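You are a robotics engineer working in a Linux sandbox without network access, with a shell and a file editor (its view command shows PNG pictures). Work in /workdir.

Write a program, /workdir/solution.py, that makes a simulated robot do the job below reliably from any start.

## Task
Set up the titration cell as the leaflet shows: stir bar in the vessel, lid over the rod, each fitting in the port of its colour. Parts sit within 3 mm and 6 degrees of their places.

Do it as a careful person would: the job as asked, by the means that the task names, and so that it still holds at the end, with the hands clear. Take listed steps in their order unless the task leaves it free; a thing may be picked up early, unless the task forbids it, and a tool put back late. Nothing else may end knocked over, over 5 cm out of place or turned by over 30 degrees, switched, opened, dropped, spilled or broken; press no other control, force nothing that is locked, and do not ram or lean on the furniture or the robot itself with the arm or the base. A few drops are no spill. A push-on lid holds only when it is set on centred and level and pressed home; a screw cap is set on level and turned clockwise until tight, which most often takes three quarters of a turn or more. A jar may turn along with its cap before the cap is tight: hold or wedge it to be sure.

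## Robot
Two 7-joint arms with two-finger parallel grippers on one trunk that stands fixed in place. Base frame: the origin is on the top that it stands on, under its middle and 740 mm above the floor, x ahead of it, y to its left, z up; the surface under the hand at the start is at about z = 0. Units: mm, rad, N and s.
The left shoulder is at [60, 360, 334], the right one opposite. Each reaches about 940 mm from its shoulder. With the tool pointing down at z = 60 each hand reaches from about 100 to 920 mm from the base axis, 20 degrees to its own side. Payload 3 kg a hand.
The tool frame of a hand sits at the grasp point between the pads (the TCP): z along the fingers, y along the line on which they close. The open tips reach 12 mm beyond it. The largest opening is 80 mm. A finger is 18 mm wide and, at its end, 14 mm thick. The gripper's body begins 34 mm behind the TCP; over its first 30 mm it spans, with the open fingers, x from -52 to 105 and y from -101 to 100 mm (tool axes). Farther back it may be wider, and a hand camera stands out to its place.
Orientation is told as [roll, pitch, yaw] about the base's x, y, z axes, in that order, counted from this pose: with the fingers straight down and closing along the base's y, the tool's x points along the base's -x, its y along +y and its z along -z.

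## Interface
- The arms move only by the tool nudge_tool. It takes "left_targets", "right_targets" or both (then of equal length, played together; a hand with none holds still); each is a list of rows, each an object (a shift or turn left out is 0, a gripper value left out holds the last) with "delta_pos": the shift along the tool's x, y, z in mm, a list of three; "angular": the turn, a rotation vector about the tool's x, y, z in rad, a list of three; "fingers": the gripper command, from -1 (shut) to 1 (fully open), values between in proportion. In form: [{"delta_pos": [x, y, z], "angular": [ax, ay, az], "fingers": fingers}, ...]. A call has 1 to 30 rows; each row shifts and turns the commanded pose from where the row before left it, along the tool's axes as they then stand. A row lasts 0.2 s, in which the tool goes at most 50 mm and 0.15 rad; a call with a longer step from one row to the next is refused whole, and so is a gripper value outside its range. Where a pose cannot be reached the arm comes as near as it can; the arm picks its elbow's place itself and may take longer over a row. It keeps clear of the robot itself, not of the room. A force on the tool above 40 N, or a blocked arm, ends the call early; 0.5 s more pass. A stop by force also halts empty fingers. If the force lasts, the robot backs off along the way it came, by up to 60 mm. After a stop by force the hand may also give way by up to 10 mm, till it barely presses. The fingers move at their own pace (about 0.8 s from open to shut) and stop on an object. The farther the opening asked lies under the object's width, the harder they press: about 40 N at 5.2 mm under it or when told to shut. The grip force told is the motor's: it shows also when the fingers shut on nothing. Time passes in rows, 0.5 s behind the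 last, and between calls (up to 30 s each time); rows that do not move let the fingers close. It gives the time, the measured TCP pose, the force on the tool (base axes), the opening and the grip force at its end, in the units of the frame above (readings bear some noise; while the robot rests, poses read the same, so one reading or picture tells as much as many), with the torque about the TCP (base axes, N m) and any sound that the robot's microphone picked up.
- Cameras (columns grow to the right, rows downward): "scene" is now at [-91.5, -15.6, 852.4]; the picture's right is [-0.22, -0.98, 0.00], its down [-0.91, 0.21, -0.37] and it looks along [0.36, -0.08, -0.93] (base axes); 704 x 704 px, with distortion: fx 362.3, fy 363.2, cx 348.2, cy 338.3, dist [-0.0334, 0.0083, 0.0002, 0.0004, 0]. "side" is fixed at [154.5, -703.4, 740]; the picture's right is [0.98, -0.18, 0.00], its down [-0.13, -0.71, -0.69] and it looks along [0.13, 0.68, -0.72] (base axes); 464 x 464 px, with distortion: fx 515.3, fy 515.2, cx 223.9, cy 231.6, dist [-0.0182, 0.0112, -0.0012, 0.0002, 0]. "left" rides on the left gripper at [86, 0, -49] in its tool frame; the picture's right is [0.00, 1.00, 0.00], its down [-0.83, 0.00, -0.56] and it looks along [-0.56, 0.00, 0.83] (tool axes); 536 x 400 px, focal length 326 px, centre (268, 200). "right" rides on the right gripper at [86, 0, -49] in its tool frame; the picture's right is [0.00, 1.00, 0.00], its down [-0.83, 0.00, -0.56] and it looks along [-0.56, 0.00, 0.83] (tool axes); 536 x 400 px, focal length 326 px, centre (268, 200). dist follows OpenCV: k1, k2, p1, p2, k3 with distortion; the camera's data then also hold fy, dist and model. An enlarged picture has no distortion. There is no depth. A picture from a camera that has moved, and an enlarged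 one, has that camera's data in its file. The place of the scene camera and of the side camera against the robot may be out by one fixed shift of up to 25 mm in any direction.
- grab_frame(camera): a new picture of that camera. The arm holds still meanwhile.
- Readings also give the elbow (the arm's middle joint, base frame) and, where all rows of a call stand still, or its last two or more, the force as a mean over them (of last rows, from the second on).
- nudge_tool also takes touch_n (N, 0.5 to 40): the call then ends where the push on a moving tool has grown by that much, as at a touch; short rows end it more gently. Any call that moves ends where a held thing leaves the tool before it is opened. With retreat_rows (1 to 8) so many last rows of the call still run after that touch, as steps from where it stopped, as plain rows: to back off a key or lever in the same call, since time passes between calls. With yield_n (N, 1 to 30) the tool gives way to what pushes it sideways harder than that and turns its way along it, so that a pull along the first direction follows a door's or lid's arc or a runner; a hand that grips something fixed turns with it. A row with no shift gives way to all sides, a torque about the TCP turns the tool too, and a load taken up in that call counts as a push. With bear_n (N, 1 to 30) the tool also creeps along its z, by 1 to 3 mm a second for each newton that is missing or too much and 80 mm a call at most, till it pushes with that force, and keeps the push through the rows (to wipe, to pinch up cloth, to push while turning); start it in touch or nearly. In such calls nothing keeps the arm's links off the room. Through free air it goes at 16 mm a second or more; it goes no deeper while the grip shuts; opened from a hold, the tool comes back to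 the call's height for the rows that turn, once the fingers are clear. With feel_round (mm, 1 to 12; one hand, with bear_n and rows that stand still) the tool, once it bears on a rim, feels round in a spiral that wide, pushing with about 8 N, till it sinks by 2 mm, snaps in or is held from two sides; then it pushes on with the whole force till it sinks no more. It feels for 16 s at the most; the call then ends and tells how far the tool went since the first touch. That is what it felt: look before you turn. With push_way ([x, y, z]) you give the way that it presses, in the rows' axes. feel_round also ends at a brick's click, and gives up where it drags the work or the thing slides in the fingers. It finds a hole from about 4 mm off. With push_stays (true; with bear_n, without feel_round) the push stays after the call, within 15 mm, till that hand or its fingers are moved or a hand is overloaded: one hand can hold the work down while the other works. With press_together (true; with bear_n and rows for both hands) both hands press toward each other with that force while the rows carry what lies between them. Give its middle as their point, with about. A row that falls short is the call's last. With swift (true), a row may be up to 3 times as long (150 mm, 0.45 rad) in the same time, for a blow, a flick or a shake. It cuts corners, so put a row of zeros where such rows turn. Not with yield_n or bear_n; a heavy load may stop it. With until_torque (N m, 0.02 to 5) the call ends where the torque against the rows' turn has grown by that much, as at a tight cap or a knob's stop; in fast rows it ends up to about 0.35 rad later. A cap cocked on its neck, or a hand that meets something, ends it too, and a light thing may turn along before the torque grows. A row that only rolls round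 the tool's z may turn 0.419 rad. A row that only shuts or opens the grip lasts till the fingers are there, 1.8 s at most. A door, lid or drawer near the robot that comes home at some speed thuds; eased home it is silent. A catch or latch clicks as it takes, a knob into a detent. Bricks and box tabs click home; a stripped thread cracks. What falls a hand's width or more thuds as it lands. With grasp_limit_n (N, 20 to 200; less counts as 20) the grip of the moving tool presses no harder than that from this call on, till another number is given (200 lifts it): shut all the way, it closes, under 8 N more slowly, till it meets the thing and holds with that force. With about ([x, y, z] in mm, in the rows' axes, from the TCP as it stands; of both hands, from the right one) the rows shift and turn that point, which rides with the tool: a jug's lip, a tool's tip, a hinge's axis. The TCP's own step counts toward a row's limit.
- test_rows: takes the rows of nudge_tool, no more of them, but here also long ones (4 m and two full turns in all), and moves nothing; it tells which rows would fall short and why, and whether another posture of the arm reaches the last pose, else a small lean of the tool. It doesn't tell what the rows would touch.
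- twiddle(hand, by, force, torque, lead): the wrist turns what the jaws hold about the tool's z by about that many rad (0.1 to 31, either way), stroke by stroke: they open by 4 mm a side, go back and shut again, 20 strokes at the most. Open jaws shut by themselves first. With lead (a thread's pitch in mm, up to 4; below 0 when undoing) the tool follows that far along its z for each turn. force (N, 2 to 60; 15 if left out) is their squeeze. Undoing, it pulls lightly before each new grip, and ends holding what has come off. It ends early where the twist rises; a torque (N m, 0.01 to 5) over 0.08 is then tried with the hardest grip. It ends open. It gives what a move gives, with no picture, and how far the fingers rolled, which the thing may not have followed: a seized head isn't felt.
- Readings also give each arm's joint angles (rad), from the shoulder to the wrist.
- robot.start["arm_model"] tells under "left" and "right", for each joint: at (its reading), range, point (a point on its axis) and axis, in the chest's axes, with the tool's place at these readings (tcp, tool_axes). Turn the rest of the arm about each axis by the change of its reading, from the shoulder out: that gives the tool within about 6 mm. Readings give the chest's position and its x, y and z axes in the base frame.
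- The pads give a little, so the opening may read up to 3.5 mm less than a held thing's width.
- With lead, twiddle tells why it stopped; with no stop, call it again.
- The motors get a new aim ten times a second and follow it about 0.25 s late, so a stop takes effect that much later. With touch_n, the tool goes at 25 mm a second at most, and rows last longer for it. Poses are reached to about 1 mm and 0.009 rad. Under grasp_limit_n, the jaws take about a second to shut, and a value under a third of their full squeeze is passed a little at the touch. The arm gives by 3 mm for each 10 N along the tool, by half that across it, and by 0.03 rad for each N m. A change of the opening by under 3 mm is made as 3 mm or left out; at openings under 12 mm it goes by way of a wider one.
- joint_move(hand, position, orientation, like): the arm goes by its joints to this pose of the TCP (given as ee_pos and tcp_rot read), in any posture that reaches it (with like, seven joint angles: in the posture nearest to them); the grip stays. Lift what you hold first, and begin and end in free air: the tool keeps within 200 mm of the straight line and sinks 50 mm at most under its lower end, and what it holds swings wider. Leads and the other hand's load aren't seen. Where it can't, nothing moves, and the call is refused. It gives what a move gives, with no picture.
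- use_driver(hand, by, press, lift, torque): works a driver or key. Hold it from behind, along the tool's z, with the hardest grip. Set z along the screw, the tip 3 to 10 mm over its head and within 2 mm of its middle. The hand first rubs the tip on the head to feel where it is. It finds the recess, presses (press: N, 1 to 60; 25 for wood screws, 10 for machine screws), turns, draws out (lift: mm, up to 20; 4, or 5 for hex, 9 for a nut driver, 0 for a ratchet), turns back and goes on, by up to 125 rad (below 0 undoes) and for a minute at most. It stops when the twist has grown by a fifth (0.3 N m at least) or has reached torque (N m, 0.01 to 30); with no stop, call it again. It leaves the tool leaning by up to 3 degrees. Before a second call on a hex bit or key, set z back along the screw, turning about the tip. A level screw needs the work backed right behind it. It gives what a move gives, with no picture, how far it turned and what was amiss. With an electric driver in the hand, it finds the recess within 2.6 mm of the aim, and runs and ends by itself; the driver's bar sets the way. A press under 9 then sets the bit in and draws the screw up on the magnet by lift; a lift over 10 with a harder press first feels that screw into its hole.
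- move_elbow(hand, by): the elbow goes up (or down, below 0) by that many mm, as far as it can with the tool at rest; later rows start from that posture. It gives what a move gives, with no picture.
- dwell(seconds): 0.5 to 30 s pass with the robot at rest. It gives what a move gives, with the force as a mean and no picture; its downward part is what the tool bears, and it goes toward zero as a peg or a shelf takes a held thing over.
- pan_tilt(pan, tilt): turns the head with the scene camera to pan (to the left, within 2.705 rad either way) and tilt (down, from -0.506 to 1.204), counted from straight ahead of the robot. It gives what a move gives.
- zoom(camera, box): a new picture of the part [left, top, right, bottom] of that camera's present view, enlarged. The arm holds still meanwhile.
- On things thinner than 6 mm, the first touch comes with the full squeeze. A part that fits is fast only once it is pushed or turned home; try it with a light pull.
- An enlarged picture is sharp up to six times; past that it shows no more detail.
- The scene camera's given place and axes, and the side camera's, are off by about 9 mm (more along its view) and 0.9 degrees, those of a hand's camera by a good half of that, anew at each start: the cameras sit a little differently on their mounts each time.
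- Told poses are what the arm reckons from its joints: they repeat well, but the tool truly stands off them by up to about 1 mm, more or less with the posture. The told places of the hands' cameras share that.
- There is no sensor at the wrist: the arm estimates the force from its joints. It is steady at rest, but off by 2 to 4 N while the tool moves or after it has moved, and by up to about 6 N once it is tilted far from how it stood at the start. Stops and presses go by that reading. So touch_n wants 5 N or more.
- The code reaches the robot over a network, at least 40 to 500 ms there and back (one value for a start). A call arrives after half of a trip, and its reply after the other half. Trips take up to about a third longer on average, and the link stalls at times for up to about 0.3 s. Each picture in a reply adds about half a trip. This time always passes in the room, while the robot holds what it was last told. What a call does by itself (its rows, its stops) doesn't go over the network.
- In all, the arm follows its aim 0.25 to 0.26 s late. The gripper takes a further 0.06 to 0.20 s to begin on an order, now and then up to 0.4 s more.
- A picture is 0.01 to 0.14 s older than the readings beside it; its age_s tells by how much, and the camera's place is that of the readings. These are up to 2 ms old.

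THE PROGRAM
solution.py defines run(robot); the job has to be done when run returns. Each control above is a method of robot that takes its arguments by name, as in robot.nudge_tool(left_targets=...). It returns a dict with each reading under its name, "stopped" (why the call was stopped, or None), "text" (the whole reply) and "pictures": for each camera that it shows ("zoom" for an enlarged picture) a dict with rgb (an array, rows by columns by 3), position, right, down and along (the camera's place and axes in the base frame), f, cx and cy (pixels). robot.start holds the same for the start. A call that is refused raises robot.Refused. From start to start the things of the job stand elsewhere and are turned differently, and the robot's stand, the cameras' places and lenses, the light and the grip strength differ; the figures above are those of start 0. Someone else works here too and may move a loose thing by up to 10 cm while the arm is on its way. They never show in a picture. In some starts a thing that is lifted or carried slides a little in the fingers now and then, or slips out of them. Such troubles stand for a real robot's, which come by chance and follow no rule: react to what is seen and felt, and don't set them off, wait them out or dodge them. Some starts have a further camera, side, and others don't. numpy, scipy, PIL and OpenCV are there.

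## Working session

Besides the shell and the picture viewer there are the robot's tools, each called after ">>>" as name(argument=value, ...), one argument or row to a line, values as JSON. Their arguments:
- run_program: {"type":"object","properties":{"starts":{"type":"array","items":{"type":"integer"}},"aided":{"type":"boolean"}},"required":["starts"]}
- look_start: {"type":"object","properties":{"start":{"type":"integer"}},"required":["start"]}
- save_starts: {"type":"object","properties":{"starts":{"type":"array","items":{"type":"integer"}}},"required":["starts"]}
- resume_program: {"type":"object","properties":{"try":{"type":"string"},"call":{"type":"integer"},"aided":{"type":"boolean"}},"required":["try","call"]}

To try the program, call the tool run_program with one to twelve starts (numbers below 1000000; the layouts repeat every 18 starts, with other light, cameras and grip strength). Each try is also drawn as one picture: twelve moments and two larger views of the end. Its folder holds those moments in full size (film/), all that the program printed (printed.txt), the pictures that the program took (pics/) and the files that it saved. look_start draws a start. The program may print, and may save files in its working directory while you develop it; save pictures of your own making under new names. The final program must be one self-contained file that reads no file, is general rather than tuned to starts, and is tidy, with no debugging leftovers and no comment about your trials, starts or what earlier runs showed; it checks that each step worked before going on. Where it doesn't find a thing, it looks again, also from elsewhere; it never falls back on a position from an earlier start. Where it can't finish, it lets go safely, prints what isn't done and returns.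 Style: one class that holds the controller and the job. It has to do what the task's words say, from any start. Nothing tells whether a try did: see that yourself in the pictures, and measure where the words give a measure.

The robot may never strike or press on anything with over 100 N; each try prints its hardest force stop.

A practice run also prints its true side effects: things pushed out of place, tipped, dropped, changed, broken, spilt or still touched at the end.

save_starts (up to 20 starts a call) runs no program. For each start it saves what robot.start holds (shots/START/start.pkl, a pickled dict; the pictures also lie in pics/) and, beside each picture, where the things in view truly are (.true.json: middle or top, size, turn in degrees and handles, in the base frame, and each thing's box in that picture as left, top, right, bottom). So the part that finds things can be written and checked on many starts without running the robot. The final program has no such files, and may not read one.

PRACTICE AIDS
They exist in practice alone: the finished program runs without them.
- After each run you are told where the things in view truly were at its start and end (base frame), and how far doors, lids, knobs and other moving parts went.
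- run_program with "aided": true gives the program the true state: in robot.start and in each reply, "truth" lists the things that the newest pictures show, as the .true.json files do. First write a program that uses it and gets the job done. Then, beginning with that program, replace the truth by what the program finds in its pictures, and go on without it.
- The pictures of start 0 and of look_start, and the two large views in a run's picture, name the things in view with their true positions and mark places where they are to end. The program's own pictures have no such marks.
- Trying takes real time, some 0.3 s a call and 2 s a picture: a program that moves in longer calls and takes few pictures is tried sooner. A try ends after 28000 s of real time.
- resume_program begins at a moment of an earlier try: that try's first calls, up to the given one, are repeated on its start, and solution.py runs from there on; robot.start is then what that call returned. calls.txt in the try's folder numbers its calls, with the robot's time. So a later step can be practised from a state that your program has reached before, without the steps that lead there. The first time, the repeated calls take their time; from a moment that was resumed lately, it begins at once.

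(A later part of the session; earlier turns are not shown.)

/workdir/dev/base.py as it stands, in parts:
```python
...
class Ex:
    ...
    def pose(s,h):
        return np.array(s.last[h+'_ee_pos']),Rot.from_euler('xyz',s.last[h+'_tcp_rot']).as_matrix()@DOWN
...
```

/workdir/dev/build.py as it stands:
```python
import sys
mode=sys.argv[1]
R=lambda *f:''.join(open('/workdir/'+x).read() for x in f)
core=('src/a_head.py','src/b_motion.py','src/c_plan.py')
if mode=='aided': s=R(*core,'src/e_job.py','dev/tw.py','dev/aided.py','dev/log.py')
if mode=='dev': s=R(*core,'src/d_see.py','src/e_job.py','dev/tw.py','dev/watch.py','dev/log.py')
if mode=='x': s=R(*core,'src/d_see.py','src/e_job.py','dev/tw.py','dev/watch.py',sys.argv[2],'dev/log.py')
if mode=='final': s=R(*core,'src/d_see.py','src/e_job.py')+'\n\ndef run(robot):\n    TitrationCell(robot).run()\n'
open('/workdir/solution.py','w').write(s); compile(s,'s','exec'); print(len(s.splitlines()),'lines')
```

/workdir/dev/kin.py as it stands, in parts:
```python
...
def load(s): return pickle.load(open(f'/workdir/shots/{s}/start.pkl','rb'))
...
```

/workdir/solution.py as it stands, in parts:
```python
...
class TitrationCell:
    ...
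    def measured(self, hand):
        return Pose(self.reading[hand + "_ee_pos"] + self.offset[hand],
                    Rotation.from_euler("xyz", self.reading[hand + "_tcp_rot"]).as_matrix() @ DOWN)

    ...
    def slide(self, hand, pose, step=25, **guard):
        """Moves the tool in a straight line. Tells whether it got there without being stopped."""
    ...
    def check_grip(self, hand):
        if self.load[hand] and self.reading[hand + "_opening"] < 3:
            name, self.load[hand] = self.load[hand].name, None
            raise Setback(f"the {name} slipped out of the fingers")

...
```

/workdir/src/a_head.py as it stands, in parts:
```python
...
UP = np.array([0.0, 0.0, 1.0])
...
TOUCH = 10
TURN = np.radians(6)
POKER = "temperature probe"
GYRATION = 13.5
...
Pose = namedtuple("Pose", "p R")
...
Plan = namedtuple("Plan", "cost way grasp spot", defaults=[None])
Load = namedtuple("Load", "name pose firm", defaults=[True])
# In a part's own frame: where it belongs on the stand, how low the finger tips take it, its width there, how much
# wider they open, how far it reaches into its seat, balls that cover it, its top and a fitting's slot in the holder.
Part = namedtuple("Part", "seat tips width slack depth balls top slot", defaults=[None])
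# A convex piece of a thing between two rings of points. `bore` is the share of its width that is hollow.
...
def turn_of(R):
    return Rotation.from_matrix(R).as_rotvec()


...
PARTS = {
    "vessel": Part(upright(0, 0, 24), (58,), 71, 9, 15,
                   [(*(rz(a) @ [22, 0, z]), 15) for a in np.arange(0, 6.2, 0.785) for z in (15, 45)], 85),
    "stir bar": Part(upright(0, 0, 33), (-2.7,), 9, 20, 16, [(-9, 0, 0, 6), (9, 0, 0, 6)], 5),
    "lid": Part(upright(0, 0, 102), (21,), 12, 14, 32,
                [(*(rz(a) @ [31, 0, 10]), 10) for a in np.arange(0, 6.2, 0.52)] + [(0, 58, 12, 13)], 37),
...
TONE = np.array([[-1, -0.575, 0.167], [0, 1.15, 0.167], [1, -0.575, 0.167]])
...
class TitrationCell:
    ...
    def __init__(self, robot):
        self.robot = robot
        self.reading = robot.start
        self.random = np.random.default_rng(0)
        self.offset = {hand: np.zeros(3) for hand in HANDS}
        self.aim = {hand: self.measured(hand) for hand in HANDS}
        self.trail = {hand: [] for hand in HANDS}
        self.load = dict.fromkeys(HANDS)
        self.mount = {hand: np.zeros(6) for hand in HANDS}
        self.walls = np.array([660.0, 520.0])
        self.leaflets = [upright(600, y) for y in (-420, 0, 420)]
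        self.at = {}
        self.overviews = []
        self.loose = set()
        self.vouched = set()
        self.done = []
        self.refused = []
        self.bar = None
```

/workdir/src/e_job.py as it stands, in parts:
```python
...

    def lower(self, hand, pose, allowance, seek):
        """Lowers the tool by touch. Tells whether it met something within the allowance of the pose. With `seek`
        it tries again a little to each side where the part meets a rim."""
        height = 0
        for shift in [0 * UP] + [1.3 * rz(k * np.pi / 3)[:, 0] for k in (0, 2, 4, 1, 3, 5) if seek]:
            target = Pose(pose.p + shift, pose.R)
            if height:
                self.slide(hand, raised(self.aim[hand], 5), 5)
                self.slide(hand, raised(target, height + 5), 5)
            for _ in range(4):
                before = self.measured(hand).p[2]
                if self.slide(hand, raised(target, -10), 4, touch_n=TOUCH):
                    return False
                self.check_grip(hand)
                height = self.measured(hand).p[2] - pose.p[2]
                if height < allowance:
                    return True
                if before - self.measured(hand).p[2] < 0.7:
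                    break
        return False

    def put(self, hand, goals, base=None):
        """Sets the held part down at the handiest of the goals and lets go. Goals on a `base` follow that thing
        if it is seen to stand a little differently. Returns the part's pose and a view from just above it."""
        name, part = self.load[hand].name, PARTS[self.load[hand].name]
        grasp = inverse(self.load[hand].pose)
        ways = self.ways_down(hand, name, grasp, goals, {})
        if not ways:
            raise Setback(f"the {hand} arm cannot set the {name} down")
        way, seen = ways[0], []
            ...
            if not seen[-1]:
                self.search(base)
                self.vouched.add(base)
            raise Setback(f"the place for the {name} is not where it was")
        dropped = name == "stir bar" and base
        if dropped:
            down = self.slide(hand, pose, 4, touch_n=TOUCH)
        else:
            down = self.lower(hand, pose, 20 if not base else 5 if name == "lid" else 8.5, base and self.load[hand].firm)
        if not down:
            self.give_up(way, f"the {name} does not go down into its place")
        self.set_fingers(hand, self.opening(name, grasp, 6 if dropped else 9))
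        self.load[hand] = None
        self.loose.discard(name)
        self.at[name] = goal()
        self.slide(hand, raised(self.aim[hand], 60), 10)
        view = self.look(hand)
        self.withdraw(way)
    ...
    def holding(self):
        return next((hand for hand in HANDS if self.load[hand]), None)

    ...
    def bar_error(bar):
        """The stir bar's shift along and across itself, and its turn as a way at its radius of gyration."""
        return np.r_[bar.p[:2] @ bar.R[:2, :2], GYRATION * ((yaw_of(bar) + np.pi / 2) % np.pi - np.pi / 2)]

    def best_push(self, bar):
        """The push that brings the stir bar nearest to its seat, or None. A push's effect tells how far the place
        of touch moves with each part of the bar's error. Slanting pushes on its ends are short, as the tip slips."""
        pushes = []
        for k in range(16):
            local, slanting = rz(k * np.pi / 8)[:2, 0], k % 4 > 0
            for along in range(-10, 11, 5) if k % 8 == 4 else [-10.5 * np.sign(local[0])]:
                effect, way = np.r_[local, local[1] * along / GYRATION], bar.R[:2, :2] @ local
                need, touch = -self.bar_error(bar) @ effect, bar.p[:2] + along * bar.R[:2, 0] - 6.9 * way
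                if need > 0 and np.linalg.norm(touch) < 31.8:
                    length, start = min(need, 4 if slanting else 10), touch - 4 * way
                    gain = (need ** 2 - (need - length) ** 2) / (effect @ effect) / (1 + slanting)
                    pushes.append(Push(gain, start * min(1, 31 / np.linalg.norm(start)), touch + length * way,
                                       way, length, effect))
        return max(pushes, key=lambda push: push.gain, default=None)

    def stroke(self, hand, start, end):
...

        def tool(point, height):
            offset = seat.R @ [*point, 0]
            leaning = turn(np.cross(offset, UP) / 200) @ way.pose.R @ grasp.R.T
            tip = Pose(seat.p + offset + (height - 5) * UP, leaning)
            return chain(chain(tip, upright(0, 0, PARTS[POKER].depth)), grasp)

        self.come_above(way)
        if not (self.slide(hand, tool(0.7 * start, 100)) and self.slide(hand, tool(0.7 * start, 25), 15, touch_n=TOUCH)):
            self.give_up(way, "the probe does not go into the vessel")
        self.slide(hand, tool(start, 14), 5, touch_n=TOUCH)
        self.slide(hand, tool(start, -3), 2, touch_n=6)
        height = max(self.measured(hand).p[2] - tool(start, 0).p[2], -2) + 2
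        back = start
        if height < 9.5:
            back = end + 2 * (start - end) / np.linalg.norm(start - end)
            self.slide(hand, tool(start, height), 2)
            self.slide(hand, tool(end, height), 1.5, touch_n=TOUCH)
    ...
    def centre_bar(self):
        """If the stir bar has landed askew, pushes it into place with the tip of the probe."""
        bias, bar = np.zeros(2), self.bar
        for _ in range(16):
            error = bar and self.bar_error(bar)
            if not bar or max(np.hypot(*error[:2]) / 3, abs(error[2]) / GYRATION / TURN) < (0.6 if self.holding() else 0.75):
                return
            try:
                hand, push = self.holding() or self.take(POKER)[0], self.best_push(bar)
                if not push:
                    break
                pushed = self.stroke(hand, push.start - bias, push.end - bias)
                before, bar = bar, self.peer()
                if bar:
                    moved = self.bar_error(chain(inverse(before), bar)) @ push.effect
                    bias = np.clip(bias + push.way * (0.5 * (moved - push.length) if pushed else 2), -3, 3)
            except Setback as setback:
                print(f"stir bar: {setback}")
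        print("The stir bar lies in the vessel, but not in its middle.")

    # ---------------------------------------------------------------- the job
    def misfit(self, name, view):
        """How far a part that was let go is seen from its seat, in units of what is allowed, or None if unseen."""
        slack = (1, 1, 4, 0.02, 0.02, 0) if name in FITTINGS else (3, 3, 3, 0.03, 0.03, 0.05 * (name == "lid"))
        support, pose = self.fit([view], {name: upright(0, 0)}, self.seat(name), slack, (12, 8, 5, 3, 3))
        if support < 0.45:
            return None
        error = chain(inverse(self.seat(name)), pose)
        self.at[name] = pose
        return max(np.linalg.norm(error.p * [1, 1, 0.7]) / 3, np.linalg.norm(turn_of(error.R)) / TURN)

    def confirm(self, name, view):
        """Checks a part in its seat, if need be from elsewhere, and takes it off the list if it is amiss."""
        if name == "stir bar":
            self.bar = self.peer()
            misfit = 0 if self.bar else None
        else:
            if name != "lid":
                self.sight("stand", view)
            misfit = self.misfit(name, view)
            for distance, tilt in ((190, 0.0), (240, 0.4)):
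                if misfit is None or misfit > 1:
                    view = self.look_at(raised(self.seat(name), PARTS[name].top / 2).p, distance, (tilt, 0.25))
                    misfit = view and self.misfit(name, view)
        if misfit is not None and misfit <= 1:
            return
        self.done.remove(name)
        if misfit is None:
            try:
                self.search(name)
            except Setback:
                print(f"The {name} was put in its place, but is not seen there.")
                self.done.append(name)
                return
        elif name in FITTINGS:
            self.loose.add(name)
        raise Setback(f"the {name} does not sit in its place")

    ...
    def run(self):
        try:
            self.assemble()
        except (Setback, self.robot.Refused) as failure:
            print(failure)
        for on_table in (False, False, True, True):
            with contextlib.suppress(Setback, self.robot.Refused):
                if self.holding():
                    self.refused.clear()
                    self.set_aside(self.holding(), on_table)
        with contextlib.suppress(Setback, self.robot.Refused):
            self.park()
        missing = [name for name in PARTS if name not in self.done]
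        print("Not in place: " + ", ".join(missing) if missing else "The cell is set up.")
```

```bash
cd /workdir; cat src/d_see.py; cat dev/watch.py dev/log.py dev/tw.py
```

```text
    # ---------------------------------------------------------------- seeing

    def look(self, hand, box=None):
        """A picture by the hand's camera, whose place is reckoned from the tool's so that eye and hand agree."""
        reply = self.robot.zoom(camera=hand, box=box) if box else self.robot.grab_frame(camera=hand)
        picture = reply["pictures"]["zoom" if box else hand]
        axes = np.array([picture["right"], picture["down"], picture["along"]]).T
        tool = self.measured(hand)
        lens = Pose(tool.p - self.offset[hand] + tool.R @ LENS, Rotation.from_matrix(axes).as_matrix())
        return View(hand, np.float32(picture["rgb"]) + 10, lens, picture["f"],
                    np.array([picture["cx"], picture["cy"]]) - 0.5, tool, self.reading[hand + "_opening"])

    def eye(self, view):
        return nudged(Pose(view.lens.p + self.offset[view.hand], view.lens.R), self.mount[view.hand])

    def pixels(self, view, points):
        eye = self.eye(view)
        local = (points - eye.p) @ eye.R
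        return local[..., :2] / np.maximum(local[..., 2:], 5) * view.f + view.centre

    def shows(self, view, point):
        column, row = self.pixels(view, point) - view.centre
        return abs(column) < 230 and -170 < row < 90

    def members(self, name):
        """The things by whose looks this one is found, with their poses in its frame."""
        if name == "holder":
            return {name: upright(0, 0), **{other: upright(PARTS[other].slot, 0, 98) for other in FITTINGS
                                            if self.in_holder(other)}}
        if name == "stand" and "lid" in self.done:
            return {other: PARTS[other].seat for other in self.done[2:]}
        if name == "stand" and "vessel" in self.done:
            return {name: upright(0, 0), "vessel": PARTS["vessel"].seat}
        return {name: upright(0, 0)}

    def in_holder(self, name):
        return (name in FITTINGS and name not in self.done and name not in self.loose
                and not any(load and load.name == name for load in self.load.values()))

    def surroundings(self, view, skip):
        """Models and poses of what may hide a thing or lie behind it."""
        fingers = [piece for side in (-1, 1) for piece in
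                   drum("unknown", -14, 13, 0, (0, side * (view.opening / 2 + 8)), (10, 8))
                   + drum("unknown", -50, -14, 5, (0, side * (view.opening / 2 + 20)), (10, 16))]
        things = [(fingers, view.tool)]
        poses = {name: self.whereabouts(name) for name in MODELS}
        load = self.load[view.hand]
        if load:
            poses[load.name] = chain(view.tool, load.pose)
        if poses["vessel"] and list(skip) != ["vessel"]:
            things.append((GLASS, poses["vessel"]))
        return things + [(MODELS[name], pose) for name, pose in poses.items() if pose and name not in skip]

    def render(self, view, things):
        """Paints the slices from the bottom up, at twice the picture's size. Returns the picture of their numbers
        and for each number: the thing, the colour and the rings."""
        pieces = [(-1, 0, np.zeros((2, len(ROUND), 3)), 0)]
        for owner, (model, pose) in enumerate(things):
            pieces += [(owner, piece.colour, pose.p + piece.rings @ pose.R.T, piece.bore) for piece in model]
        owners, colours, rings, bores = map(np.array, zip(*pieces))
        order = np.r_[0, 1 + np.argsort(rings[1:, ..., 2].mean(2).max(1).round(2), kind="stable")]
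        image, eye = np.zeros(2 * np.array(view.rgb.shape[:2]), np.uint16), self.eye(view)
        order = order[(order == 0) | ((rings[order] - eye.p) @ eye.R[:, 2] > 5).all((1, 2))]
        for number, flat in enumerate(np.float32(32 * self.pixels(view, rings[order[1:]]) + 8), 1):
            shapes = [cv2.convexHull(flat.reshape(-1, 2))]
            if bores[order[number]]:
                hole = flat + np.float32(1 - bores[order[number]]) * (flat.mean(1, keepdims=True) - flat)
                area, through = cv2.intersectConvexConvex(*map(cv2.convexHull, hole))
                shapes += [through] if area > 0 else []
            cv2.fillPoly(image, [np.int32(np.round(shape)) for shape in shapes], number, shift=4)
        return image, owners[order], colours[order], rings[order]

    def outline(self, view, subject, others):
        """Points on the subject's visible colour borders: pixel, outward normal, depth, colour inside and outside."""
        image, owners, colours, rings = self.render(view, subject + others)
        shown = np.uint8(np.where((owners < len(subject)) & (colours != UNKNOWN), colours, 0))
        painted, found = shown[image], [np.zeros((0, 6))]
        for colour in np.unique(shown[shown > 0]):
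            for contour in cv2.findContours(np.uint8(painted == colour), cv2.RETR_LIST, cv2.CHAIN_APPROX_NONE)[0]:
                line = contour[:, 0].astype(float)
                at, way = (gaussian_filter1d(line, 2, 0, order, mode="wrap")[::5] for order in (0, 1))
                found.append(np.c_[at, way[:, ::-1] * [-1, 1] / (np.hypot(*way.T)[:, None] + 1e-9), line[::5]])
        found = np.concatenate(found)
        found = found[((found[:, :2] > 8) & (found[:, :2] < np.array(image.shape[::-1]) - 9)).all(1)]
        inner, outer = (image[tuple(np.int32(np.round(points.T[::-1])))]
                        for points in (found[:, 4:], found[:, :2] + 2.5 * found[:, 2:4]))
        keep = (inner > outer) & (colours[inner] != colours[outer]) & (colours[outer] != UNKNOWN)
        at, normal, inner, outer = found[keep, :2] / 2 - 0.25, found[keep, 2:4], inner[keep], outer[keep]
        eye = self.eye(view)
        depths = (rings - eye.p) @ eye.R[:, 2]
        slope = np.c_[(at - view.centre) / view.f, np.ones(len(at))] @ eye.R[2]
        depth = np.clip((rings[..., 2].mean((1, 2))[inner] - eye.p[2]) / np.minimum(slope, -1e-3),
                        depths.min((1, 2))[inner], depths.max((1, 2))[inner])
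        return at, normal, np.maximum(depth, 5), colours[inner], colours[outer]

    @staticmethod
    def edges(view, at, normal, contrast, reach):
        """How far along each normal the picture has an edge of that contrast; not a number where it has none."""
        steps = np.arange(-reach - 3, reach + 3.1, 0.5)
        grid = np.float32(at[:, None] + steps[:, None] * normal[:, None])
        profile = cv2.remap(view.rgb, grid, None, cv2.INTER_LINEAR, borderMode=cv2.BORDER_REPLICATE)
        contrast = contrast / (contrast ** 2).sum(1, keepdims=True)
        slope = gaussian_filter1d((profile / profile.mean(1, keepdims=True) @ TONE * contrast[:, None]).sum(-1), 2, 1, 1)
        peaks = np.where((slope >= np.roll(slope, 1, 1)) & (slope > np.roll(slope, -1, 1)), slope, 0)
        best = np.argmax((peaks * np.exp(-0.5 * (steps / reach) ** 2))[:, 5:-5], 1) + 5
        before, top, after = (slope[np.arange(len(best)), best + k] for k in (-1, 0, 1))
        offset = steps[best] + 0.25 * (before - after) / np.minimum(before - 2 * top + after, -1e-6)
        return np.where(peaks[np.arange(len(best)), best] > 0.035, offset, np.nan)

    def fit(self, views, members, pose, slack, reaches=(8, 5, 3, 3), pivot=None, mount_slack=(0,) * 6):
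        """Moves the model until its outline lies on the edges in the views. The slacks tell how far the pose may
        stray, along and about the pivot's axes, and how far the camera may on its mount. Tells the share of the
        outline that is then seen, all colours counting alike."""
        hand, pivot = views[0].hand, pivot or upright(*pose.p)
        held, mount = chain(inverse(pivot), pose), self.mount[hand]
        spread, change = np.r_[slack, mount_slack], np.zeros(12)
        others = [self.surroundings(view, members) for view in views]
        for reach in reaches:
            frame = nudged(pivot, change[:6])
            subject = [(MODELS[name], chain(chain(frame, held), place)) for name, place in members.items()]
            rows = [np.zeros((0, 15))]
            for view, things in zip(views, others):
                at, normal, depth, inner, outer = self.outline(view, subject, things)
                if len(at):
                    eye, ray = self.eye(view), (at - view.centre) / view.f
                    points = eye.p + np.c_[ray * depth[:, None], depth] @ eye.R.T
                    pull = np.c_[normal, -(normal * ray).sum(1)] @ eye.R.T * (view.f / depth[:, None])
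                    rows.append(np.c_[pull @ pivot.R, np.cross(points - frame.p, pull) @ pivot.R,
                                      -pull @ eye.R, -np.cross(points - eye.p, pull) @ eye.R,
                                      self.edges(view, at, normal, TONES[outer] - TONES[inner], reach), inner,
                                      np.maximum(1.2, 0.7 * view.f / depth)])
            rows = np.concatenate(rows)
            seen = np.isfinite(rows[:, 12])
            J, offsets, step = rows[seen, :12], rows[seen, 12], np.zeros(12)
            for scale in reach * np.array([2, 1, 0.5, 0.3, 0.25, 0.25]):
                weights = min(0.5, 25 * len(views) / max(len(J), 1)) / (1 + ((offsets - J @ step) / scale) ** 2)
                A = (J * spread).T * weights
                step = spread * np.linalg.solve(A @ (J * spread) + np.eye(12), A @ (offsets + J @ change)) - change
            change = change + step
            self.mount[hand] = mount + change[6:]
        hits = np.abs(rows[:, 12] - rows[:, :12] @ step) < rows[:, 14]
        counts = np.bincount(rows[:, 13].astype(int), minlength=UNKNOWN)
        shares = np.bincount(rows[:, 13].astype(int), hits, UNKNOWN) / np.maximum(counts, 1)
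        weights = np.minimum(counts, 30)
        return Match(shares @ weights / max(weights.sum(), 18), chain(nudged(pivot, change[:6]), held))

    @staticmethod
    def likeness(view):
        """For each colour, a picture of how well the pixels match it."""
        tones = np.log(cv2.GaussianBlur(view.rgb, (0, 0), 0.7)) @ np.float32(TONE)
        coarse = cv2.blur(tones, (9, 9))[::4, ::4].reshape(-1, 3)
        tones -= np.median(coarse[np.abs(coarse[:, 0] - np.percentile(coarse[:, 0], 92)) < 0.1], 0)
        plain = np.linalg.norm(TONES[:, None, :2] - TONES[:3, :2], axis=2).min(1)
        return [np.clip(1 - np.linalg.norm((tones - tone) * [1, 1, 0.5], axis=2) / max(width, 0.3), 0, 1)
                for tone, width in zip(TONES[:UNKNOWN], plain)]

    def from_above(self, view, image, z, corner, cell, size, outside=0.0):
        """The image as it falls on a grid of `size` cells on the level z: rows run along x, columns along y."""
        eye = self.eye(view)
        camera = np.array([[view.f, 0, view.centre[0]], [0, view.f, view.centre[1]], [0, 0, 1]])
        grid = np.array([[0, cell, 0], [cell, 0, 0], [*corner, z] - eye.p]).T
        return cv2.warpPerspective(np.float32(image), camera @ eye.R.T @ grid, size[::-1],
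                                   flags=cv2.INTER_LINEAR | cv2.WARP_INVERSE_MAP, borderValue=outside)

    def candidates(self, name, view, rest):
        """The most likely places of a thing that lies like `rest`, anywhere on the table in the view."""
        cell, yaws = {"leaflet": (6, 180), "vessel": (2, 1), "stir bar": (2, 24)}.get(name, (3, 72))
        members = self.members(name)
        leaflets = [([piece._replace(colour=UNKNOWN) for piece in MODELS["leaflet"]], pose)
                    for pose in self.leaflets if name != "leaflet"]
        image, _, colours, _ = self.render(view, self.surroundings(view, members) + leaflets)
        hidden = colours[image[::2, ::2]] == UNKNOWN
        likeness = [np.where(hidden, 0.2, image) for image in self.likeness(view)]
        loops = []
        for member, place in members.items():
            for piece in PROBES[member]:
                ring = piece.rings[0][np.r_[:len(ROUND), 0]]
                run = np.r_[0, np.cumsum(np.linalg.norm(np.diff(ring, axis=0), axis=1))]
                ring = np.array([np.interp(np.linspace(0, run[-1], 17)[1:], run, axis) for axis in ring.T]).T
                loops.append((piece.colour, rest.p[2] * UP + (place.p + ring @ place.R.T) @ rest.R.T))
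        border = int(max(np.hypot(*ring.T[:2]).max() for _, ring in loops) / cell) + 2
        corner = np.array([-20, -820.0])
        size = tuple(np.int32((self.walls + 150 * (name == "leaflet") - corner) / cell))
        maps = [self.from_above(view, likeness[colour], ring[:, 2].mean(), corner - border * cell, cell,
                                (size[0] + 2 * border, size[1] + 2 * border), 0.2) for colour, ring in loops]
        best, best_yaw = np.zeros(size, np.float32), np.zeros(size)
        for yaw in np.arange(yaws) * 2 * np.pi / yaws:
            score = np.ones(size, np.float32)
            for grid, (_, ring) in zip(maps, loops):
                cells = np.int32(np.round(ring @ rz(yaw)[:2].T / cell)) + border
                score *= 0.03 + sum(grid[i:i + size[0], j:j + size[1]] for i, j in cells) / len(cells)
            best_yaw[score > best] = yaw
            best = np.maximum(best, score)
        found = []
        for _ in range(4):
            i, j = np.unravel_index(np.argmax(best), size)
            place = upright(*(corner + cell * np.array([i, j])), rest.p[2], best_yaw[i, j])
            found.append(Match(best[i, j] ** (1 / len(loops)), Pose(place.p, place.R @ rest.R)))
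            cv2.circle(best, (int(j), int(i)), border // 2, 0, -1)
        return found

    def matches(self, name, views):
        """The places on the table where these views show the thing, the surest first."""
        rest, found = resting(name), []
        for view in views:
            for likelihood, guess in self.candidates(name, view, rest):
                support, pose = self.fit([view], self.members(name), guess, (10, 10, 3, 0.01, 0.01, 0.2), (10, 6, 3, 3))
                if support > PROOF[name]:
                    found.append(Match(support + 0.3 * likelihood, upright(*pose.p[:2], rest.p[2], yaw_of(pose))))
        return [match.pose for match in sorted(found, key=lambda match: -match.support)]

    def note(self, name, pose, height=None):
        """Records a thing's place. Of the turns that look alike, it keeps the one nearest to the last."""
        last = self.at.get(name, pose)
        count = 360 if name == "vessel" or name in FITTINGS else 1 + (name == "stir bar")
        alike = self.turned(upright(*pose.p[:2], height or resting(name).p[2], yaw_of(pose)), count)
        self.at[name] = min(alike, key=lambda pose: np.linalg.norm(pose.R - last.R))

    def stands_at(self, name, pose, view):
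        return self.fit([view], {name: upright(0, 0)}, pose, (1.5, 1.5, 0.3, 0.01, 0.01, 0), (5, 3, 3)).support > 0.42

    def sight(self, name, view):
        """Finds a thing in the view, at its last place or elsewhere. Tells whether it did."""
        if name in FITTINGS and name not in self.loose:
            return self.sight("holder", view) and self.stands_at(name, self.slot(name), view)
        if name in self.at:
            slacks = [(1, 1, 0.3, 0.002, 0.002, 0.015)] * (name == "stand") + [(3, 3, 0.5, 0.002, 0.002, 0.05)]
            match = max((self.fit([view], self.members(name), self.at[name], slack, (12, 8, 5, 3, 3))
                         for slack in slacks), key=lambda match: match.support - 0.03 * apart(match.pose, self.at[name]))
            if match.support > 0.48:
                self.note(name, match.pose, self.at[name].p[2])
                return True
        for pose in self.matches(name, [view])[:1] if name in PROOF else []:
            self.note(name, self.fit([view], self.members(name), pose, (3, 3, 0.5, 0.002, 0.002, 0.05)).pose)
            return True
        return False

    def table_map(self, view, corner, cell, size, outside=0.0):
        return self.from_above(view, self.likeness(view)[0], 0, corner, cell, size, outside) > 0.35

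    def map_room(self, views):
        """Finds the walls where the table ends, and the leaflets that stand on it."""
        table = np.any([self.table_map(view, (0, -1200), 4, (300, 600)) for view in views], 0)
        points = 4.0 * np.argwhere(cv2.morphologyEx(np.uint8(table), cv2.MORPH_OPEN, np.ones((7, 7)))) - [0, 1200]
        if len(points):
            self.walls = points.max(0) - [10, 0]
        leaflets = []
        for pose in self.matches("leaflet", views):
            beneath = (np.abs((points - pose.p[:2]) @ pose.R[:2, :2]) < [80, 170]).all(1)
            if beneath.sum() < 300 and all(apart(pose, other) > 200 for other in leaflets):
                leaflets.append(pose)
        self.leaflets = leaflets or self.leaflets

    def is_bare(self, spot):
        """Whether a view from above showed nothing but table around the spot."""
        return any(self.table_map(view, spot.p[:2] - 56, 4, (29, 29)).mean() > 0.97 for view in self.overviews)

    def check_load(self, hand, view):
        """Looks whether a held fitting has slid down between the fingers, and whether it or the lid has swung."""
        name, held, firm = self.load[hand]
        if name in ("vessel", "stir bar"):
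            return

        def best_fit(depths, tilts, sway):
            found = []
            for sunk, tilt in itertools.product(depths, tilts):
                pivot = chain(view.tool, Pose(0 * UP, ry(tilt)))
                support, pose = self.fit([view], {name: upright(0, 0)}, chain(pivot, chain(held, upright(0, 0, -sunk))),
                                         (0.6, 0.6, 2.5, 0.004, sway, 0.02), (10, 6, 3, 3), pivot)
                found.append(Match(support - 0.003 * sunk - 0.1 * abs(tilt), chain(inverse(view.tool), pose)))
            return max(found, key=lambda match: match.support)

        level = best_fit((0, 4, 8, 12) if name in FITTINGS else (0,), (0,), 0.004)
        sunk = -chain(inverse(held), level.pose).p[2]
        if level.support > 0.5 and sunk > 4:
            pose = chain(held, upright(0, 0, -sunk))
            self.load[hand] = Load(name, pose, firm and inverse(pose).p[2] < PARTS[name].top - 6)
        off_its_grip = abs(view.opening - PARTS[name].width) > 3.5
        least = max(level.support + (0.05 if off_its_grip else 0.22), 0.6)
        if least < 0.95:
            swung = best_fit((0, 7), (0, 0.12, -0.12, 0.26, -0.26, 0.45, -0.45), 0.06)
            if swung.support > least:
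                self.load[hand] = Load(name, swung.pose, False)
        if off_its_grip:
            self.load[hand] = self.load[hand]._replace(firm=False)

    def bar_on_floor(self, view):
        """The stir bar's pose in the frame of its seat, from a view down into the vessel, or None."""
        seat, cell = self.seat("stir bar"), 0.4
        grid = np.moveaxis(np.mgrid[-80:81, -80:81], 0, -1) * cell
        tones = np.log(cv2.GaussianBlur(view.rgb, (0, 0), 1)) @ np.float32(TONE)
        shown, *shades = (self.from_above(view, image, seat.p[2], seat.p[:2] + grid[0, 0], cell, grid.shape[:2])
                          for image in (np.ones(tones.shape[:2]), -tones[..., 0], 0.5 * tones[..., 2]))
        floor = np.float32((shown > 0.999) & (np.linalg.norm(grid, axis=2) < 30))
        share = cv2.GaussianBlur(floor, (0, 0), 8) + 1e-6
        image = sum(floor * np.clip((shade - cv2.GaussianBlur(shade * floor, (0, 0), 8) / share) / 0.02, -1, 1)
                    for shade in shades)
        found = []
        for yaw in np.arange(120) * np.pi / 120:
            along, across = np.moveaxis(grid[32:-32, 32:-32] @ rz(yaw)[:2, :2], 2, 0)
            outside = np.hypot(np.maximum(np.abs(along) - 10.7, 0), across) - 3.8
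            score = 1
            for side in (across > 0, across < 0):
                shape = -outside * np.exp(-0.5 * (outside / 1.5) ** 2) * side
                shape /= np.where(shape > 0, shape[shape > 0].sum(), -shape[shape < 0].sum())
                score = score * np.maximum(cv2.filter2D(image, -1, shape, borderType=cv2.BORDER_CONSTANT), 0)
            best = np.unravel_index(np.argmax(score), score.shape)
            found.append(Match(np.sqrt(score[best]), upright(*(seat.p[:2] + grid[best]), seat.p[2], yaw)))
        support, pose = max(found, key=lambda match: match.support)
        return chain(inverse(seat), pose) if support > 0.75 else None

class DEV(TitrationCell):
    def tr(s, name):
        T = [t for t in (s.robot.truth or []) if tname(t) == name]
        return T[0] if T else None
    def calibrate(s, name):
        r = super().calibrate(name)
        if name != 'stand' or not r or np.abs(s.offset['right']).max() > 1.5: print('calib', name, r, s.offset['right'][:2])
        return r
    def check_load(s, hand, view):
        old = s.load[hand]; super().check_load(hand, view)
        if s.load[hand] is not old:
            d = chain(s.load[hand].pose, inverse(old.pose)); print('slid', old.name, s.load[hand].firm, d.p.round(1), np.degrees(turn_of(d.R)).round(), 'call', len(s.robot.log))
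    def misfit(s, name, view):
        r = super().misfit(name, view)
        if r is None or r > .8: print('misfit', name, r and round(r, 2), 'call', len(s.robot.log))
        return r
    def search(s, name):
        print('search', name, 'call', len(s.robot.log)); return super().search(name)
    def peer(s):
        b = super().peer(); t, st = s.tr('stir bar'), s.tr('stand')
        e = t and st and s.bar_error(chain(inverse(tpose(st)), tpose(t)))
        f = lambda e: None if e is None else '%.1f %.0f' % (np.hypot(*e[:2]), np.degrees(e[2] / GYRATION))
        print('bar', f(b and s.bar_error(b)), 'true', f(e)); return b
    def lower(s, hand, pose, allowance, seek):
        n = len(s.robot.log); r = super().lower(hand, pose, allowance, seek); n = len(s.robot.log) - n
        if n > 1: print('lower', s.load[hand].name, n, r, 'call', len(s.robot.log))
        return r

import pickle, time, traceback, copy
np.set_printoptions(precision=2, suppress=True, linewidth=200)
class Tap:
    """dev: logs every call"""
    def __init__(s, robot):
        s.r = robot; s.start = robot.start; s.Refused = robot.Refused; s.log = []; s.cell = None; s.truth = robot.start.get('truth'); s.t = 0
    def __getattr__(s, n):
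        f = getattr(s.r, n)
        def g(**k):
            import sys
            fr = sys._getframe(1); st = []
            while fr and len(st) < 8: st.append(fr.f_code.co_name); fr = fr.f_back
            e = dict(call=n, args=k, stack=st, cpu=time.process_time()); s.log.append(e)
            try: r = f(**k)
            except s.Refused as x: e['refused'] = str(x); raise
            e['reply'] = {a: b for a, b in r.items() if a != 'pictures'}
            s.t = r.get('t', s.t); e['t'] = s.t
            if r.get('truth') is not None: s.truth = r['truth']
            if r.get('pictures'):
                p = dict(next(iter(r['pictures'].values()))); p['png'] = cv2.imencode('.png', p.pop('rgb'))[1]; e['pic'] = p
                c = s.cell
                e['state'] = plain({a: b for a, b in vars(c).items() if a in ('aim','load','mount','walls','leaflets','at','offset','vouched','refused','loose','done','current','origin')})
                e['state']['reading'] = {a: b for a, b in c.reading.items() if a not in ('pictures', 'arm_model')}
            return r
        return g
def plain(x):
    if isinstance(x, tuple) and hasattr(x, '_fields'): return ('NT', type(x).__name__, [plain(v) for v in x])
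    if isinstance(x, dict): return {k: plain(v) for k, v in x.items()}
    if isinstance(x, (list, tuple)): return [plain(v) for v in x]
    return copy.deepcopy(x)
def run(robot):
    tap = Tap(robot); cell = tap.cell = DEV(tap)
    try: cell.run()
    except Exception: traceback.print_exc(); print(traceback.format_exc()[-1500:])
    pickle.dump(tap.log, open('log.pkl', 'wb'))
    print('t', tap.t, 'calls', len(tap.log), 'pics', sum('pic' in e for e in tap.log), 'cpu %.0f' % time.process_time())
# truth helpers
TN={'cell stand':'stand','titration vessel':'vessel','long stir bar':'stir bar','cell lid':'lid','electrode sleeve':'sleeve','port stopper':'stopper','glass electrode':'electrode','fitting holder':'holder'}
def tname(t): return TN.get(t['name'],t['name'])
def tpose(t):
    n=tname(t); yaw=np.radians(t['yaw']); c=np.array(t['centre'],float); f=t['foot_top_z'][0]
    if n=='stand': c=c+rz(yaw)@[0,-12.5,0]
    if n=='lid': c=c+rz(yaw)@[0,-15,0]
    if n=='leaflet': yaw+=np.pi/2
    if n=='stir bar': f=f+5
    if n in FITTINGS: f=f+PARTS[n].depth
    return upright(c[0],c[1],f,yaw)
KEEP={0:(418,-525),1:(418,-225),2:(418,-525),3:(418,-425),4:(418,-125),5:(418,-525),6:(418,-425),7:(368,-475),8:(418,-425),9:(418,-125),10:(418,-425),11:(418,-425),12:(418,-325),13:(418,-475),14:(418,-325),15:(418,-225),16:(368,-475),17:(418,-425)}
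LEAF={0:(580,-74,-87),1:(613,223,-88),2:(599,-128,-91),3:(618,78,-92),4:(619,394,-91),5:(622,-50,-90),6:(582,-35,-95),7:(565,-38,-92),8:(593,116,-84),9:(622,350,-90),10:(620,94,-90),11:(606,3,-86),12:(615,149,-90),13:(603,83,-89),14:(622,150,-90),15:(622,250,-90),16:(518,-104,-96),17:(596,51,-88)}
def room_of(s):
    k=KEEP[s%18]; l=LEAF[s%18]
    return np.array([k[0]+312.,k[1]+1075.]),[upright(l[0],l[1],0,np.radians(l[2]+90)),upright(k[0]+204,k[1]-165)]
```

```bash
cd /workdir; cp -r src src_bak2; python3 - <<'E'
import re
def sub(f,a,b):
    s=open(f).read(); assert s.count(a)==1,(f,a,s.count(a)); open(f,'w').write(s.replace(a,b))
f='src/e_job.py'; s=open(f).read()
i=s.index('    def lower('); j=s.index('    def put(')
s=s[:i]+'''    def lower(self, hand, pose, allowance, seek):
        """Lowers the tool by touch. Tells whether it met something within the allowance of the pose. With `seek`
        it feels round for the opening where the part meets a rim."""
        for _ in range(4):
            before = self.aim[hand].p
            if self.slide(hand, Pose(np.r_[before[:2], pose.p[2] - 10], pose.R), 4, touch_n=TOUCH):
                return False
            self.check_grip(hand)
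            if self.aim[hand].p[2] - pose.p[2] < allowance:
                return True
            if seek:
                self.reading = self.robot.nudge_tool(**{hand + "_targets": [{}] * 3}, bear_n=10, feel_round=3,
                                                     push_way=(pose.R.T @ -UP).tolist())
                self.aim[hand] = Pose(self.measured(hand).p, pose.R)
            elif before[2] - self.aim[hand].p[2] < 0.7:
                break
        return False

'''+s[j:]
s=s.replace("if self.aim[hand].p[2] - pose.p[2] < allowance:","if self.measured(hand).p[2] - pose.p[2] < allowance:").replace("elif before[2] - self.aim[hand].p[2] < 0.7:","elif before[2] - self.measured(hand).p[2] < 0.7:")
open(f,'w').write(s)
sub(f,'''            down = self.lower(hand, pose, 20 if not base else 5 if name == "lid" else 8.5, base and self.load[hand].firm)
''','''            allowance = 20 if not base else 5 if name == "lid" else 8.5
            down = self.lower(hand, pose, allowance, base and self.load[hand].firm)
''')
sub(f,'''        if not (self.slide(hand, tool(0.7 * start, 100)) and self.slide(hand, tool(0.7 * start, 25), 15, touch_n=TOUCH)):
''','''        entry = 0.7 * start
        if not (self.slide(hand, tool(entry, 100)) and self.slide(hand, tool(entry, 25), 15, touch_n=TOUCH)):
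''')
sub(f,'''            error = bar and self.bar_error(bar)
            if not bar or max(np.hypot(*error[:2]) / 3, abs(error[2]) / GYRATION / TURN) < (0.6 if self.holding() else 0.75):
                return
''','''            if not bar or self.bar_misfit(bar) < (0.6 if self.holding() else 0.75):
                break
''')
sub(f,'''        print("The stir bar lies in the vessel, but not in its middle.")
''','''        if not bar:
            self.doubts["stir bar"] = "was put in the vessel, but is not seen there"
        elif self.bar_misfit(bar) > 1:
            self.doubts["stir bar"] = "lies in the vessel, but not in its place"
''')
sub(f,'''    def best_push(self, bar):''','''    def bar_misfit(self, bar):
        error = self.bar_error(bar)
        return max(np.hypot(*error[:2]) / SHIFT, abs(error[2]) / GYRATION / TURN)

    def best_push(self, bar):''')
sub(f,'''np.linalg.norm(error.p * [1, 1, 0.7]) / 3,''','''np.linalg.norm(error.p * [1, 1, 0.7]) / SHIFT,''')
sub(f,'''                print(f"The {name} was put in its place, but is not seen there.")
''','''                self.doubts[name] = "was put in its place, but is not seen there"
''')
sub(f,'''        missing = [name for name in PARTS if name not in self.done]
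        print("Not in place: " + ", ".join(missing) if missing else "The cell is set up.")
''','''        self.doubts.update({name: "is not in place" for name in PARTS if name not in self.done})
        print("\\n".join(f"The {name} {doubt}." for name, doubt in self.doubts.items()) or "The cell is set up.")
''')
f='src/a_head.py'
sub(f,'TURN = np.radians(6)\n','SHIFT = 3\nTURN = np.radians(6)\n')
sub(f,'        self.refused = []\n','        self.doubts = {}\n        self.refused = []\n')
sub(f,'''# In a part's own frame: where it belongs on the stand, how low the finger tips take it, its width there, how much
# wider they open, how far it reaches into its seat, balls that cover it, its top and a fitting's slot in the holder.
''','''# Where a part belongs on the stand, the heights at which the finger tips may take it, its width there, how much wider
# they open, how far it reaches into its seat, balls that cover it, its top and a fitting's slot in the holder.
''')
sub(f,'''Load = namedtuple(''','''# A held part and its pose in the tool frame. It is not `firm` once it has swung or has nearly slid out.
Load = namedtuple(''')
f='src/d_see.py'
sub(f,'''                self.load[hand] = Load(name, swung.pose, False)
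''','''                steady = np.linalg.norm(turn_of(swung.pose.R @ held.R.T)) < 0.07
                self.load[hand] = Load(name, swung.pose, steady and self.load[hand].firm)
''')
sub(f,'''        slope = gaussian_filter1d((profile / profile.mean(1, keepdims=True) @ TONE * contrast[:, None]).sum(-1), 2, 1, 1)
''','''        tones = profile / profile.mean(1, keepdims=True) @ TONE
        slope = gaussian_filter1d((tones * contrast[:, None]).sum(-1), 2, 1, 1)
''')
E
python3 dev/build.py final; awk 'length>120{print FILENAME": "FNR": "length}' solution.py; python3 -m pyflakes solution.py 2>&1 | head; sed -n '/def centre_bar/,/the job/p' src/e_job.py; ls runs; python3 dev/build.py dev
```

```text
1447 lines
solution.py: 938: 121
python3.13: No module named pyflakes
    def centre_bar(self):
        """If the stir bar has landed askew, pushes it into place with the tip of the probe."""
        bias, bar = np.zeros(2), self.bar
        for _ in range(16):
            if not bar or self.bar_misfit(bar) < (0.6 if self.holding() else 0.75):
                break
            try:
                hand, push = self.holding() or self.take(POKER)[0], self.best_push(bar)
                if not push:
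                    break
                pushed = self.stroke(hand, push.start - bias, push.end - bias)
                before, bar = bar, self.peer()
                if bar:
                    moved = self.bar_error(chain(inverse(before), bar)) @ push.effect
                    bias = np.clip(bias + push.way * (0.5 * (moved - push.length) if pushed else 2), -3, 3)
            except Setback as setback:
                print(f"stir bar: {setback}")
        if not bar:
            self.doubts["stir bar"] = "was put in the vessel, but is not seen there"
        elif self.bar_misfit(bar) > 1:
            self.doubts["stir bar"] = "lies in the vessel, but not in its place"

    # ---------------------------------------------------------------- the job
002_start0
004_start0
005_start0
006_start7
007_start4
008_start11
009_start11
010_start11
011_start11
012_start9
013_start0
013_start14
014_start0
014_start18
015_start14
015_start16
015_start18
015_start3
015_start36
015_start4
015_start7
015_start8
016_start13
016_start31
017_start21
017_start22
017_start23
017_start26
017_start27
017_start28
017_start31
017_start32
017_start34
017_start35
018_start37
018_start38
018_start42
018_start50
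019_start37
019_start42
019_start43
019_start47
020_start54
020_start55
020_start56
020_start57
020_start58
020_start59
020_start60
020_start61
020_start62
020_start63
020_start64
020_start65
021_start58
021_start61
021_start62
021_start64
021_start66
021_start67
021_start68
021_start69
021_start70
021_start71
022_start72
022_start74
022_start77
022_start79
022_start82
022_start84
1524 lines
```

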